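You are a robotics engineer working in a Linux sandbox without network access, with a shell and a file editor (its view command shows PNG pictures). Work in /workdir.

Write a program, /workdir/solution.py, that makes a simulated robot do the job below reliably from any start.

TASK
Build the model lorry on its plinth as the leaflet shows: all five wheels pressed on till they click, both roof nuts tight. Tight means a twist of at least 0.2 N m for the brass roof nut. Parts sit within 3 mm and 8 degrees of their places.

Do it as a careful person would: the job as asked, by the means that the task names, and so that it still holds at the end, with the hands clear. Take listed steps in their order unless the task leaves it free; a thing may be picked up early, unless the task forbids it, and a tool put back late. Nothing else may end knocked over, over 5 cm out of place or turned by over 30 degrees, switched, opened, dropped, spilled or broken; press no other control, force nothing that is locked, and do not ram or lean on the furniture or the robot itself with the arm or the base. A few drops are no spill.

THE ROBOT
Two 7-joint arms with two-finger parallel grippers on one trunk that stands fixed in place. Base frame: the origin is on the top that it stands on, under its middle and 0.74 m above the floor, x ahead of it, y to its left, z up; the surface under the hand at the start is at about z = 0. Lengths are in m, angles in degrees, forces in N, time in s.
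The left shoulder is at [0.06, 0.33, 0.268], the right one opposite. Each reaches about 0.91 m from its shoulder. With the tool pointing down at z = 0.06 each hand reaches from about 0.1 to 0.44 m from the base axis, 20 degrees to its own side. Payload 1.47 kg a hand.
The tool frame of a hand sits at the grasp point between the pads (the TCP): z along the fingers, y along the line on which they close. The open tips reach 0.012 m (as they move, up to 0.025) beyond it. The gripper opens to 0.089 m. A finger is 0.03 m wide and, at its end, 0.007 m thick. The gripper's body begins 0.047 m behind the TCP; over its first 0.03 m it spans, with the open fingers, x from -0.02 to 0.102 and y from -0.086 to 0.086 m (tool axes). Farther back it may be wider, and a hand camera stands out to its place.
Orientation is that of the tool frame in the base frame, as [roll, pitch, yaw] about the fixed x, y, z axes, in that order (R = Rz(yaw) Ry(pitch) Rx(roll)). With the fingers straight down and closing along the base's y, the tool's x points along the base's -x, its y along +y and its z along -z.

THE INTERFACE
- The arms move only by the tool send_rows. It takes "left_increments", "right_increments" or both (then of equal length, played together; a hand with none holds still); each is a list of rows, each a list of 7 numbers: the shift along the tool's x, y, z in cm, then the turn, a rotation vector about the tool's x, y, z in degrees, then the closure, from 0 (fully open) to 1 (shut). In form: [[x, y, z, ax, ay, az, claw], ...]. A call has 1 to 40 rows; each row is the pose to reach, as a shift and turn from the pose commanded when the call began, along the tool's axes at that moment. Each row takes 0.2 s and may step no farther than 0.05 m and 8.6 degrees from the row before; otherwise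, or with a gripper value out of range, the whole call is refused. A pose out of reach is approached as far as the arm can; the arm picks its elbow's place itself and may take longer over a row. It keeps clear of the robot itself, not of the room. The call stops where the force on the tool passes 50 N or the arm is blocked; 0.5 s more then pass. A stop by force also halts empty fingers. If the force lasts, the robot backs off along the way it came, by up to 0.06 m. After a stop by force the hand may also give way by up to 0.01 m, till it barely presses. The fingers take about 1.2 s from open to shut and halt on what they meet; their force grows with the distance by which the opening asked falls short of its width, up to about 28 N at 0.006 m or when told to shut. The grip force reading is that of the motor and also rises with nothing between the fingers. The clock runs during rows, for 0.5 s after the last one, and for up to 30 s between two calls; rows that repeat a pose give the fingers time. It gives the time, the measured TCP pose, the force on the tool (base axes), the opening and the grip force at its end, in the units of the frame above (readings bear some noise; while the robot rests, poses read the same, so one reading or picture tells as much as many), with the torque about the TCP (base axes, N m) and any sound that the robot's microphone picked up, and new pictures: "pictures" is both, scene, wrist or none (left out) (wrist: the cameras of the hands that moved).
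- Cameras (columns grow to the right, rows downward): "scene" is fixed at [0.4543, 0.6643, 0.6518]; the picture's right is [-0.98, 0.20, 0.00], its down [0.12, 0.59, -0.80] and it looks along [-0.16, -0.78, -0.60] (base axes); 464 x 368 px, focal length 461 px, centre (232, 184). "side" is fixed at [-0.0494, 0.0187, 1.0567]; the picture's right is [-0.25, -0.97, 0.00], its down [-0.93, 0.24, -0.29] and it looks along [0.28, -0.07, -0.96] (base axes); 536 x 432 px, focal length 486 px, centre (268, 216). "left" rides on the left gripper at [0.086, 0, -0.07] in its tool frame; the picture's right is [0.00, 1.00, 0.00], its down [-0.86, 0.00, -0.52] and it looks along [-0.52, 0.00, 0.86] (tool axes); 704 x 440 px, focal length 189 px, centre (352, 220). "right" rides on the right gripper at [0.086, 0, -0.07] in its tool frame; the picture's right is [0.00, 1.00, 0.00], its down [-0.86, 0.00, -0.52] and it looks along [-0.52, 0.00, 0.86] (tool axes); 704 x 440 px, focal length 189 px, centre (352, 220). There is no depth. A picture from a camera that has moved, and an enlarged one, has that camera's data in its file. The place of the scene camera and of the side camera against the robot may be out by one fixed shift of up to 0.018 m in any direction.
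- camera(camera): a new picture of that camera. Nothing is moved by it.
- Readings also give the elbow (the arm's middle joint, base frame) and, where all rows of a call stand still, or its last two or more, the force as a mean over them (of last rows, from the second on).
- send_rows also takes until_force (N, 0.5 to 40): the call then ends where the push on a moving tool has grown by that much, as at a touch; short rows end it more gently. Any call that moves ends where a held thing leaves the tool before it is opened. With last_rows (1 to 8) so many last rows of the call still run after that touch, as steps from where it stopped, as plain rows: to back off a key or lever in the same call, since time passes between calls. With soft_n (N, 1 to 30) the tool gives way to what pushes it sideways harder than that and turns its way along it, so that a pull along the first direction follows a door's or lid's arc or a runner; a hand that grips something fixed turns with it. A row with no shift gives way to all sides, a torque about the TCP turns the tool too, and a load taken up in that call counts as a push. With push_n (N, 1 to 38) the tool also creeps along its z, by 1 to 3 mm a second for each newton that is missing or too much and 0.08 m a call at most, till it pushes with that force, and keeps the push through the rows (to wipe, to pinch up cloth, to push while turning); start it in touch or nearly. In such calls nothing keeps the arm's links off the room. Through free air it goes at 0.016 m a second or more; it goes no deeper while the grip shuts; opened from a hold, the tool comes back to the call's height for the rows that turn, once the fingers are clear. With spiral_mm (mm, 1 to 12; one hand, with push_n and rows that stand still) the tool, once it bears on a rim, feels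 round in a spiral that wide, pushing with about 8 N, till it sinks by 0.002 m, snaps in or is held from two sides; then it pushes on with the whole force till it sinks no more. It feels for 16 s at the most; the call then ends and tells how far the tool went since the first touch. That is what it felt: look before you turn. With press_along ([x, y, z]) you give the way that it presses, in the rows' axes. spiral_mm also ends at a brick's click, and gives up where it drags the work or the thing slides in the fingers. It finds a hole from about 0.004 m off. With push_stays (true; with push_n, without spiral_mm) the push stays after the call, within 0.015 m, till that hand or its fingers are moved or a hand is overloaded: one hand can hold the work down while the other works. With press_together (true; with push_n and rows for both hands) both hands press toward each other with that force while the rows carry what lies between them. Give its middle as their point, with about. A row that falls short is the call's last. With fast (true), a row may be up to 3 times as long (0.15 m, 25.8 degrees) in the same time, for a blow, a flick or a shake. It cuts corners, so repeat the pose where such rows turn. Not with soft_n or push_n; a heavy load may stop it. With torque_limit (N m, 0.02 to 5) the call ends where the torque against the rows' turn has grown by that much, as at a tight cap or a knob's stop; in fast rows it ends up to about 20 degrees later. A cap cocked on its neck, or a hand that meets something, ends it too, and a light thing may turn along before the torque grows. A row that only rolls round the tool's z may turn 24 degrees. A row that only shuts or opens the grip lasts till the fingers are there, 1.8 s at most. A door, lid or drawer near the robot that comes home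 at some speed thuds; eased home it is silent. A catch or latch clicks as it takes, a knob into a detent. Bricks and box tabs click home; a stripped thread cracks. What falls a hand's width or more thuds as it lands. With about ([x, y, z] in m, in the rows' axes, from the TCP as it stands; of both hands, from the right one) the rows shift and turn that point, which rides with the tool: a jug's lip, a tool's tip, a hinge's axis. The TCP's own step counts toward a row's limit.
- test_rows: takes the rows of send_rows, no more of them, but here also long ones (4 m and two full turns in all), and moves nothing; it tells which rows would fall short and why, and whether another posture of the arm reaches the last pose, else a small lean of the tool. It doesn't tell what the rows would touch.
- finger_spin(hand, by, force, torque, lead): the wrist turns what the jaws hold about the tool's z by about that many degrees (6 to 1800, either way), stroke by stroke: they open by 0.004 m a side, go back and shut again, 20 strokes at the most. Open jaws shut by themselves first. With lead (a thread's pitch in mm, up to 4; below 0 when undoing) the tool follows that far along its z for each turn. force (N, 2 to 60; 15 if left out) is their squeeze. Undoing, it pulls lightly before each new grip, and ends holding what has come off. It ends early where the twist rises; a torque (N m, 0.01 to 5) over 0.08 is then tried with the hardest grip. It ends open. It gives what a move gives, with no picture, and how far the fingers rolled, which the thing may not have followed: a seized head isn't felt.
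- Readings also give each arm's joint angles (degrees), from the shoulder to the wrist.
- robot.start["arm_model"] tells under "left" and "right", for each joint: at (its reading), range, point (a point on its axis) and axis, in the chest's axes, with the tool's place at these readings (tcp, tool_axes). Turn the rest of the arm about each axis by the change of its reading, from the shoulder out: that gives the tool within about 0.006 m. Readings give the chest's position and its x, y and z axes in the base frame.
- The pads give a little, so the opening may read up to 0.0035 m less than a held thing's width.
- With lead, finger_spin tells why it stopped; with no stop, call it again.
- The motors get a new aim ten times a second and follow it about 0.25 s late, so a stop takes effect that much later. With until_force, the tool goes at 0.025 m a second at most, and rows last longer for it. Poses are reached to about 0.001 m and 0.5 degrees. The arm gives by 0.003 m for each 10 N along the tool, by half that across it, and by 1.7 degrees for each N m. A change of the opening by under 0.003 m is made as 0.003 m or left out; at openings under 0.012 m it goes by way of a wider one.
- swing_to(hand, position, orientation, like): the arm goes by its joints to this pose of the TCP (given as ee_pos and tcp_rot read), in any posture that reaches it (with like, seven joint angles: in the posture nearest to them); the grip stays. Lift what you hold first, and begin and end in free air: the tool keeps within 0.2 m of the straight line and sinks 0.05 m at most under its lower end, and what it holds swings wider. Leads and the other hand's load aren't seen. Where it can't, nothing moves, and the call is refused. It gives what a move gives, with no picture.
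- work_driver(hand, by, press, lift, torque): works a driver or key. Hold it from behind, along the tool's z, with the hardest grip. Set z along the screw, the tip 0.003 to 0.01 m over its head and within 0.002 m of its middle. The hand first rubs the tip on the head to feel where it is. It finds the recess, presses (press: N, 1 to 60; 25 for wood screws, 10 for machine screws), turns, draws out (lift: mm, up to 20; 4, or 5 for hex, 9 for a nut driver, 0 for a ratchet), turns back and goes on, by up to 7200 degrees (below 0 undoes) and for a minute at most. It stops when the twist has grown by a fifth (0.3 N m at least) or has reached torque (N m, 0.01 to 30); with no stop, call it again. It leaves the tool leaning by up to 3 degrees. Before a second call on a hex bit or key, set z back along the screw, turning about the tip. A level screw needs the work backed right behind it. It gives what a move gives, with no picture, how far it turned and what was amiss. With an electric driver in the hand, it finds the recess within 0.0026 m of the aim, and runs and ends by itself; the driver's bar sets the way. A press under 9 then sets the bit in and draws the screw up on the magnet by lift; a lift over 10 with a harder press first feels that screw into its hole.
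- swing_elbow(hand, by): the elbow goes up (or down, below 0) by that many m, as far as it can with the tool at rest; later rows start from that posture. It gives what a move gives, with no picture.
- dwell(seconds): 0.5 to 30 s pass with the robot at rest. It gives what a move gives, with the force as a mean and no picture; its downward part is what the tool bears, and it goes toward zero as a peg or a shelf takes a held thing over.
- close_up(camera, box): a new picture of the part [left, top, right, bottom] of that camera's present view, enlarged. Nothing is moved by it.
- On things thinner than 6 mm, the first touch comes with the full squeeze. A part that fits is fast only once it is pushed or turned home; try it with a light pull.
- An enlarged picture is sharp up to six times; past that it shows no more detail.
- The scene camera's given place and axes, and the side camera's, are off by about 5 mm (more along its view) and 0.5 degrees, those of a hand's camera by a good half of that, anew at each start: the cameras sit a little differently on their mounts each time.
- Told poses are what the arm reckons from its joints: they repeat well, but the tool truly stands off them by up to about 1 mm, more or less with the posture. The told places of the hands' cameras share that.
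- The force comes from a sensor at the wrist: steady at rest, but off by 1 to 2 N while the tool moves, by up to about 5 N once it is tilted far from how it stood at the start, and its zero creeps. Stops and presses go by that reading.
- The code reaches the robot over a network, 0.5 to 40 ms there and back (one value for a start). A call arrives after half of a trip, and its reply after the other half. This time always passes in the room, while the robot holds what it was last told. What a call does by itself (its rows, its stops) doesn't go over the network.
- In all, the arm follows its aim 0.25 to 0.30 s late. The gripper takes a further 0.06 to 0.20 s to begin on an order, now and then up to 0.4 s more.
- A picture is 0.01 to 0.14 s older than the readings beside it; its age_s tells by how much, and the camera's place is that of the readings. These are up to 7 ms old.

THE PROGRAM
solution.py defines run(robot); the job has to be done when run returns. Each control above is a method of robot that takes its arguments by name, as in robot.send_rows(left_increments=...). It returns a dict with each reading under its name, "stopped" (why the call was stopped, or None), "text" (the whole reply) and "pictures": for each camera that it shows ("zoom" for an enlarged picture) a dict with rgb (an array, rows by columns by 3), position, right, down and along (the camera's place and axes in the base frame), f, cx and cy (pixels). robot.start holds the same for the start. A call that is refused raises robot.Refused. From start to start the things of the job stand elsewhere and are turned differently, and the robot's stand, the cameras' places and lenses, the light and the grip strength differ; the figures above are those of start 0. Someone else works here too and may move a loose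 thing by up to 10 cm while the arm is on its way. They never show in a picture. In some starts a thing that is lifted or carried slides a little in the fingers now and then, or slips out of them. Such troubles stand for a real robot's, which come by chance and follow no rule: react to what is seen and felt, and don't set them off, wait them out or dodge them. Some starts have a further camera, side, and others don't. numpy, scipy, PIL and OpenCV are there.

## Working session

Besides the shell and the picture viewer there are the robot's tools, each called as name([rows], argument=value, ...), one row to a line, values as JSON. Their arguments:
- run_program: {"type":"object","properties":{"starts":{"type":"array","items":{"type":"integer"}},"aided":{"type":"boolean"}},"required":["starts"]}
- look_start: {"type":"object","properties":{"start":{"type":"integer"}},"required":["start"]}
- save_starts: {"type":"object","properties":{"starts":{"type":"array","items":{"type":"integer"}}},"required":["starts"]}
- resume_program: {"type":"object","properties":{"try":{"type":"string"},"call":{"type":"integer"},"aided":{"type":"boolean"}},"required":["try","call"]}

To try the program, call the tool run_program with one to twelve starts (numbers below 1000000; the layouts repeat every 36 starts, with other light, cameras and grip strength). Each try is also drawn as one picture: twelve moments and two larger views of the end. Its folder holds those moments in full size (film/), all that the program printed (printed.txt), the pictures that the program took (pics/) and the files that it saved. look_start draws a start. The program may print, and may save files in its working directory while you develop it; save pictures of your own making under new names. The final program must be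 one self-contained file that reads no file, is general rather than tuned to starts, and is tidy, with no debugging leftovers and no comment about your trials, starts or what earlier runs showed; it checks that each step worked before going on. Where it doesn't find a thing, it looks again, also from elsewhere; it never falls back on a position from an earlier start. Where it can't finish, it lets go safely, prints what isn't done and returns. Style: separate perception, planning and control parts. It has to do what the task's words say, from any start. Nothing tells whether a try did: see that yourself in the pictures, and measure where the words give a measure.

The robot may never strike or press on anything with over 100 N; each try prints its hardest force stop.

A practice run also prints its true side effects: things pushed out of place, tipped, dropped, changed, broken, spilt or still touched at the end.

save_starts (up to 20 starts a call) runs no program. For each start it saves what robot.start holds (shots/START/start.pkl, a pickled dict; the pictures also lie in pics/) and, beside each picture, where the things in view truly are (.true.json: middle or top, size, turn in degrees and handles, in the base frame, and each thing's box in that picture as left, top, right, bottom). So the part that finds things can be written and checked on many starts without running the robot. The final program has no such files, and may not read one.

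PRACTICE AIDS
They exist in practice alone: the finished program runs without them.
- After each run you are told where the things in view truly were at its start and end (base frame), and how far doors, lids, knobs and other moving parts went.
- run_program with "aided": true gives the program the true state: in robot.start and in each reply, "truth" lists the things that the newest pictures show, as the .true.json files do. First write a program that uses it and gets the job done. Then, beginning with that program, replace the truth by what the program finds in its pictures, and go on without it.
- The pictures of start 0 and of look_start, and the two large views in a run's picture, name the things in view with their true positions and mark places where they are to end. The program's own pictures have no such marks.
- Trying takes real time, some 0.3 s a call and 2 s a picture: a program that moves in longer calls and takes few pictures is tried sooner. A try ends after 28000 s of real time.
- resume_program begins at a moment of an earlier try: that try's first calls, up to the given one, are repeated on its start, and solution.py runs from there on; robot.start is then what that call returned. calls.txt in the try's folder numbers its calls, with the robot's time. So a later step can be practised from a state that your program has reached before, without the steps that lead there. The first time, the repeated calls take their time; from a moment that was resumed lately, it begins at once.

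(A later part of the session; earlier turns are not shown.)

View /workdir/v/m.png

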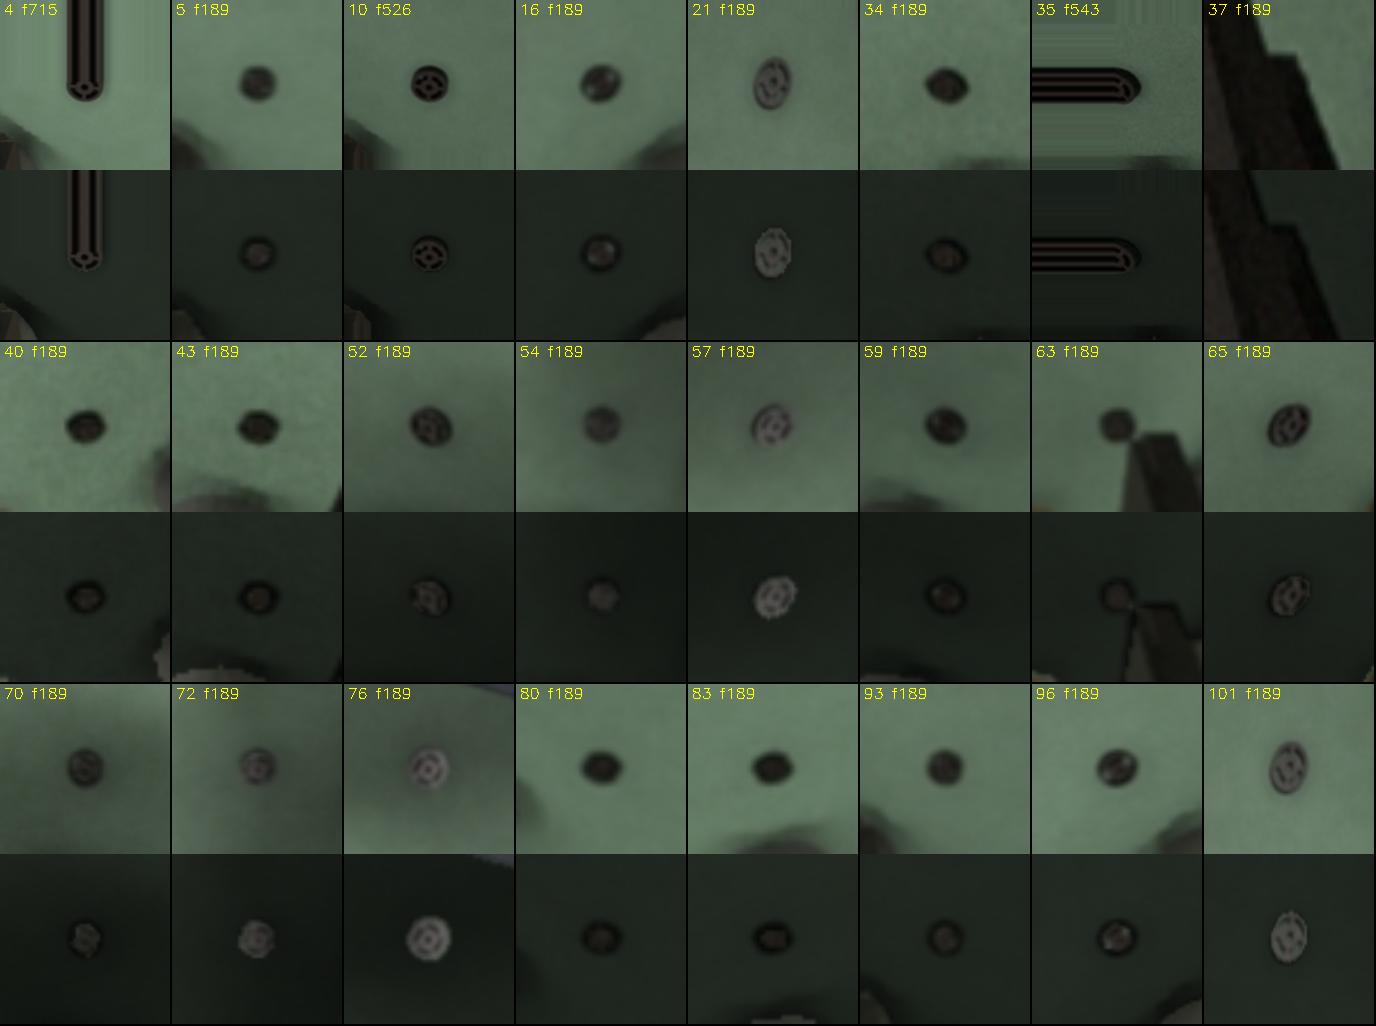

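```bash
cd /workdir && export OMP_NUM_THREADS=1 && cat runs/03[3-5]*/log.txt | grep identify | awk '{k=$4; s=int($3*10); c[k" "s]++} END{for(x in c) print x, c[x]}' | sort | awk '{printf "%s:%s×%s  ", $1,$2,$3} END{print ""}'; L=$(find runs/035_start5 -name log.txt); grep -v "out .* aside\|grip" $L | grep -n -B3 -A28 "slipped" | cut -c1-170;  L=$(find runs/035_start22 -name log.txt); grep -B2 "SETBACK the chassis" $L | cut -c1-170
```

```text
board:2×1  board:4×2  board:5×1  board:6×10  board:7×5  bonnet:4×1  bonnet:5×3  bonnet:6×5  bonnet:7×10  bonnet:8×1  chassis:2×2  chassis:4×1  chassis:6×9  chassis:7×11  chassis:8×1  clockwork:4×3  clockwork:5×7  clockwork:6×7  clockwork:7×1  load:3×1  load:5×2  load:6×4  load:7×11  load:8×1  nut:3×2  nut:4×4  nut:5×19  nut:6×12  nut:7×3  radiator:2×6  radiator:4×4  radiator:5×8  radiator:6×5  radiator:7×1  roof:4×1  roof:5×2  roof:6×6  roof:7×6  roof:8×1  roof:9×3  seat:2×1  seat:4×4  seat:5×7  seat:6×6  seat:7×2  sideboard:6×1  steering:3×1  steering:4×7  steering:5×7  steering:6×1  wheel:2×4  wheel:3×1  wheel:5×8  wheel:6×10  wheel:7×1  
49-142     measure wheel s 0.67 m 0.000 c 0.39 [-0.1  0.   0.   0.   0.3  0. ] err [ 0.6 -0.  -0.5]
50-146   put right lean 0 [-28 -41   0 155   0  66 153] cost 0.99 ret 0.00 sweep 0
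51-148    ! swing_to stopped (right hand): the held thing left the tool; the commanded pose is now the measured one thud
52:148 SETBACK the wheel slipped from the right hand
53-152     measure wheel s 0.55 m 0.000 c 0.02 [0.9 1.7 0.8 0.3 4.9 0.3] 
54-153     measure wheel s 0.53 m 0.152 c 0.02 [-0.5  0.1  0.1  0.   0.1 -0.2] 
55-162     measure wheel s 0.22 m 0.005 c 0.02 [ 0.3  0.2 -0.3 -0.2 -2.6 -0.5] 
56-163     measure wheel s 0.21 m 0.307 c 0.08 [ 0.1  0.2 -0.3 -0.  -1.   0.4] 
57-169     measure wheel s 0.19 m 0.026 c 0.02 [-0.5 -1.1 -0.6 -0.2 -3.8 -1.2] 
58-174     measure wheel s 0.16 m 0.172 c 0.02 [ 0.4  0.  -0.8  0.1  1.4 -1.3] 
59-181   identify 0.22 wheel [ 334. -223.   22.] [1. 0. 0.] |
60-182     measure wheel s 0.17 m 0.296 c 0.02 [-0.1  0.6 -0.  -0.1 -1.9  0.1] 
61-183     measure wheel s 0.27 m 0.000 c 0.12 [ 0.7 -0.  -0.8 -0.1 -5.1  0.7] 
62-187     measure wheel s 0.10 m 0.104 c 0.02 [ 0.7  0.  -0.6 -0.2 -2.7  0.3] 
63-188     measure wheel s 0.22 m 0.295 c 0.14 [ 0.   0.3 -0.5 -0.1 -2.2  1.5] 
64-191     measure wheel s 0.66 m 0.000 c 0.03 [ 0.6 -0.1  0.1  0.1  3.5  0.2] 
65-194     measure wheel s 0.22 m 0.326 c 0.02 [ 0.5 -0.6 -1.3  0.2  4.4  0.5] 
66-195     measure wheel s 0.64 m 0.000 c 0.02 [-1.2 -1.4 -0.9  0.1  2.4  0.2] 
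67-198     measure wheel s 0.30 m 0.352 c 0.02 [-2.   0.5  0.4 -0.4 -6.8 -3.4] 
68-199     measure wheel s 0.35 m 0.000 c 0.02 [  0.5  -1.7  -0.5  -0.3 -11.1   0.6] 
69-202     measure wheel s 0.14 m 0.304 c 0.02 [-0.1 -0.3 -0.5 -0.  -0.5  0.2] 
70-203     measure wheel s 0.09 m 0.739 c 0.05 [ 0.2 -0.1 -0.1 -0.  -1.5  0.4] 
71-206     measure wheel s 0.14 m 0.405 c 0.02 [-0.2  0.3  0.8  0.1  1.2  0.2] 
72-207     measure wheel s 0.06 m 0.349 c 0.14 [ 0.6 -0.3 -0.8  0.   1.8 -1.9] 
73-211     measure wheel s 0.07 m 0.796 c 0.13 [-0.1 -1.5  0.3  0.1  3.4  0.7] 
74-218     measure wheel s 0.50 m 0.000 c 0.02 [-3.3 -2.8  1.4 -0.4 -6.6 -0. ] 
75-219     measure wheel s 0.20 m 0.299 c 0.02 [ 0.1  0.2 -0.2  0.   1.7  0.4] 
76-225     measure wheel s 0.11 m 0.000 c 0.02 [0.7 0.6 0.2 0.1 0.9 0.2] 
77-229   identify 0.23 wheel [ 319. -225.   22.] [1. 0. 0.] |
78-232     measure wheel s 0.15 m 0.000 c 0.02 [ 0.1  0.4 -0.2 -0.  -0.3 -2.7] 
79-233     measure wheel s 0.22 m 0.220 c 0.03 [-0.2 -0.1 -0.1 -0.1 -3.6 -1.4] 
80-242     measure wheel s 0.00 m 0.000 c 0.50 [0. 0. 0. 0. 0. 0.] 
494     measure load bed s 0.82 m 0.000 c 0.79 [ 0.3 -0.2 -0.4  0.1 -0.8  0.2] err [-0.4  0.4 -1.2]
494     measure chassis s 0.00 m 0.000 c 0.50 [0. 0. 0. 0. 0. 0.] err [-0.8 -0.4 -0.8]
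494 SETBACK the chassis is not where it was
--
505     measure load bed s 0.81 m 0.000 c 0.82 [-0.3  0.1  0.4  0.  -0.  -0. ] err [-0.6 -0.2 -0.4]
505     measure chassis s 0.00 m 0.000 c 0.50 [0. 0. 0. 0. 0. 0.] err [-0.3  0.5 -0.8]
505 SETBACK the chassis is not where it was
--
516     measure load bed s 0.80 m 0.000 c 0.83 [ 0.  -0.  -0.1 -0.1  0.  -0. ] err [-0.5  0.3 -0.5]
516     measure chassis s 0.00 m 0.000 c 0.50 [0. 0. 0. 0. 0. 0.] err [-0.1  0.2 -0.8]
516 SETBACK the chassis is not where it was
--
611     measure sideboard s 0.41 m 0.000 c 0.71 [-0.4  0.  -0.1  0.2 -0.1  0.1] err [-0.9  0.5  0.2]
611     measure chassis s 0.57 m 0.194 c 0.28 [-0.   0.4 -0.1  0.2  0.2 -0. ] err [ 0.1 -0.  -1. ]
611 SETBACK the chassis is not where it was
--
646     measure sideboard s 0.60 m 0.000 c 0.55 [-0.4  0.  -0.3  0.1  0.  -0.1] err [-0.3 -0.2 -0.2]
646     measure chassis s 0.52 m 0.191 c 0.30 [-0.2  0.1 -0.2  0.2  0.2  0. ] err [ 0.2 -0.1 -1. ]
646 SETBACK the chassis is not where it was
```

```bash
cd /workdir && export OMP_NUM_THREADS=1 && python -m exp.show 035_start22 493 494 611 646 && cp v/m.png v/m1.png && python -m exp.show 035_start5 152 181 229 408 -n
```

```text
(no output)
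```

View /workdir/v/m1.png

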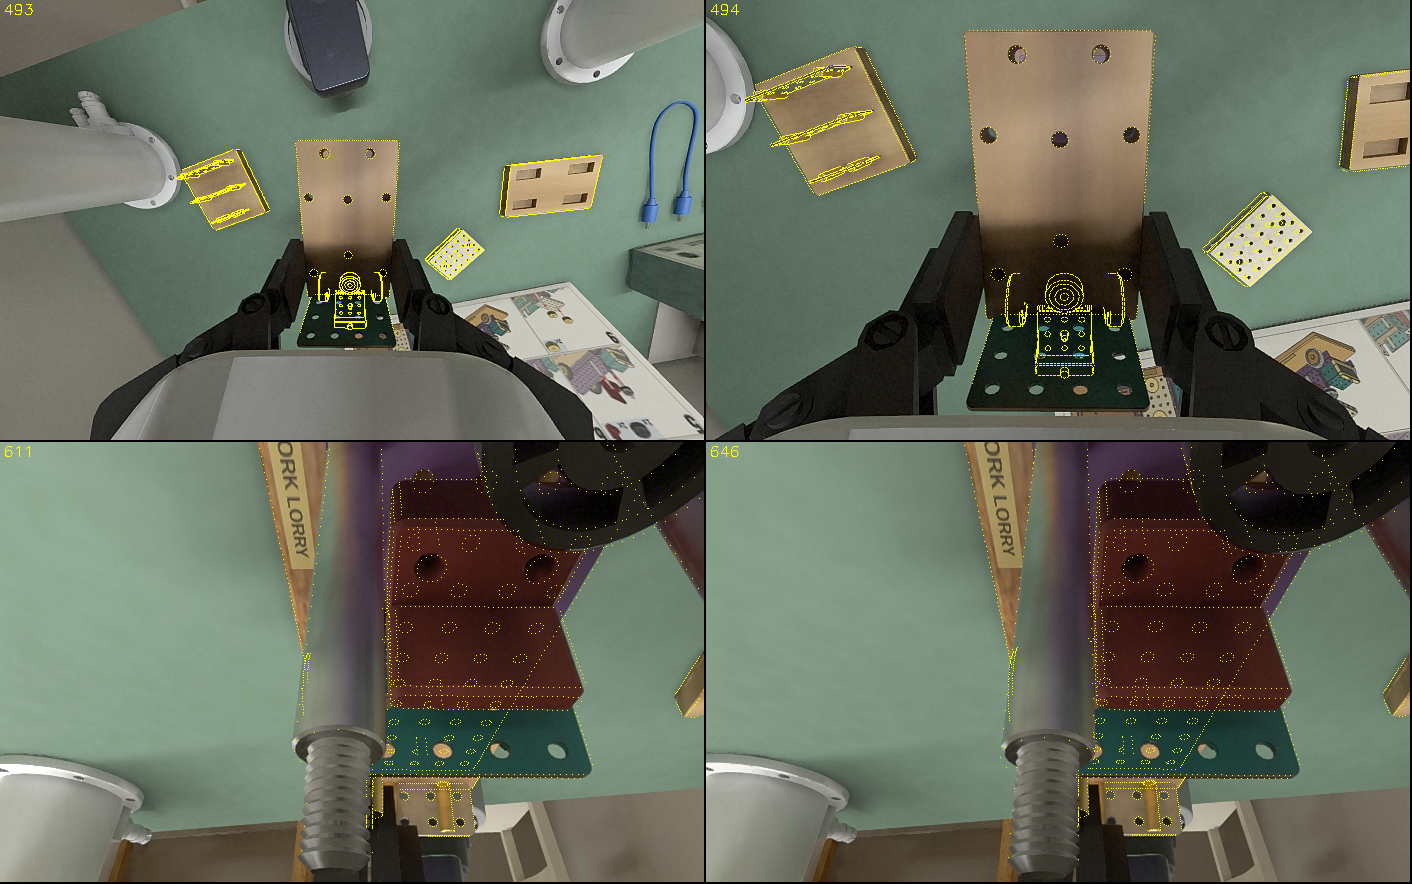

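View /workdir/v/m.png

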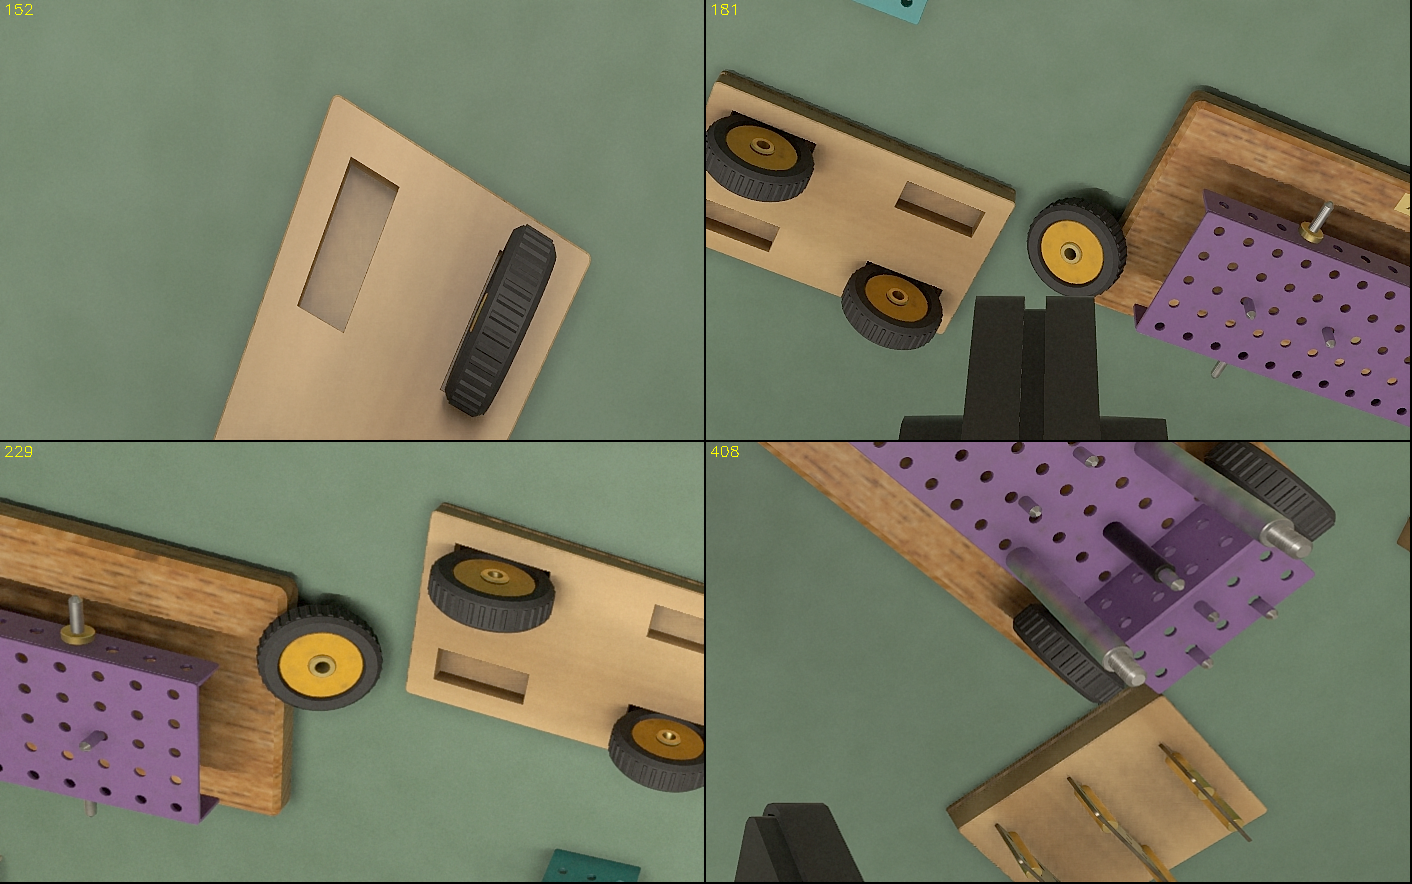

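```bash
cd /workdir && export OMP_NUM_THREADS=1 && cat runs/03[3-5]*/log.txt | grep identify | awk -F'|' '{split($1,a," "); split($2,b," "); if (b[1]>0.55*a[3]) print a[3],a[4],"|",b[1],b[2]}' | sort | uniq | tr '\n' ';'; echo; for f in runs/03[45]*/log.txt; do grep -B3 "slipped" $f | grep -v "SETBACK" | cut -c1-70 | tr '\n' '|'; done | tr '-' '\n' | head -0; grep -h -B2 "left the tool" runs/03[45]*/log.txt | cut -c1-60; cat lab.py
```

```text
0.38 nut | 0.33 steering;0.39 nut | 0.34 steering;
282     grip 40.2 (40.0) 27.6
283   put left lean 0 [ 74  17   0  98   0  65 127] cost 0.5
284    ! send_rows stopped in row 7 (left hand): the held th
--
180     grip 43.6 (43.3) 25.9
181   put right lean 0 [ 71 -15   0 136   0  59  -4] cost 0.
183    ! swing_to stopped (right hand): the held thing left 
--
803     measure roof s 0.79 m 0.000 c 0.59 [ 0.8  2.6 -0.1 -
806     grip 76.0 (76.2) 27.1
807    ! send_rows stopped in row 3 (right hand): the held t
--
854     grip 24.8 (24.2) 28.4
855   put right lean 0 [ -15  -28    0  147    0   62 -141] 
857    ! swing_to stopped (right hand): the held thing left 
--
869     grip 24.4 (24.2) 28.7
870   put right lean 0 [ -15  -28    0  147    0   62 -141] 
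872    ! swing_to stopped (right hand): the held thing left 
--
145     grip 43.6 (43.3) 27.5
146   put right lean 0 [-28 -41   0 155   0  66 153] cost 0.
148    ! swing_to stopped (right hand): the held thing left 
--
258     grip 40.0 (40.0) 27.6
259   put right lean 30 [ 31   0   0 120  17  85  30] cost 1
260    ! send_rows stopped in row 1 (right hand): the held t
"""offline helpers on top of the built solution"""
import sys,glob,json,pickle,time,re,os,importlib
sys.path.insert(0,'/workdir')
import numpy as np, cv2
from solution import *
from off import tile, truth
np.set_printoptions(precision=4,suppress=True,linewidth=170)
def load(f,opening=FULL_OPENING):
    j=json.load(open(f[:-3]+'json')); im=cv2.imread(f)[...,::-1].copy()
    cam=pose(j['position'],straighten(np.transpose([j['right'],j['down'],j['along']])))
    v=View(im,cam,j['f'],(j['cx']-.5,j['cy']-.5),(draw_hand(opening),cam@inverse(CAMERA))); v.name=f.split('/')[-1][:-4]; return v
def files(run,pat='*'):
    return sorted([f for f in glob.glob(f'/workdir/runs/{run}/pics/{pat}.png') if not re.search('scene|side',f.split('/')[-1])],key=lambda f:int(f.split('/')[-1].split('_')[0]))
def bgr(v): return v.rgb[...,::-1].copy()
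def overlay(im,v,shape,T,col=(0,255,255)):
    for p in v.edges(shape,T)[1]: im[int(round(p[1])),int(round(p[0]))]=col
    return im
def start(i): return pickle.load(open(f'/workdir/shots/{i%36}/start.pkl','rb'))
def records(run):
    fh=open(glob.glob(f'/workdir/runs/{run}/**/views.pkl',recursive=True)[0],'rb'); L=[]
    while fh.peek(1):
        x=pickle.load(fh); L+=x if isinstance(x,list) else [x]
    return L
def views(run,want=lambda d:True):
    """generator; the pictures are matched by their sums"""
    cache=f'/tmp/sums_{run}.pkl'
    if not os.path.exists(cache): pickle.dump({int(cv2.imread(f)[::7,::7].sum()):f for f in files(run)},open(cache,'wb'))
    ims=pickle.load(open(cache,'rb'))
    for d in records(run):
        if d['sum'] not in ims or not want(d): continue
        f=ims[d['sum']]; v=View(cv2.imread(f)[...,::-1].copy(),d['tool']@d['mount'],d['f'],d['centre'],(draw_hand(d['opening']),d['tool'])); v.name=f.split('/')[-1][:-4]; v.d=d; yield v
```

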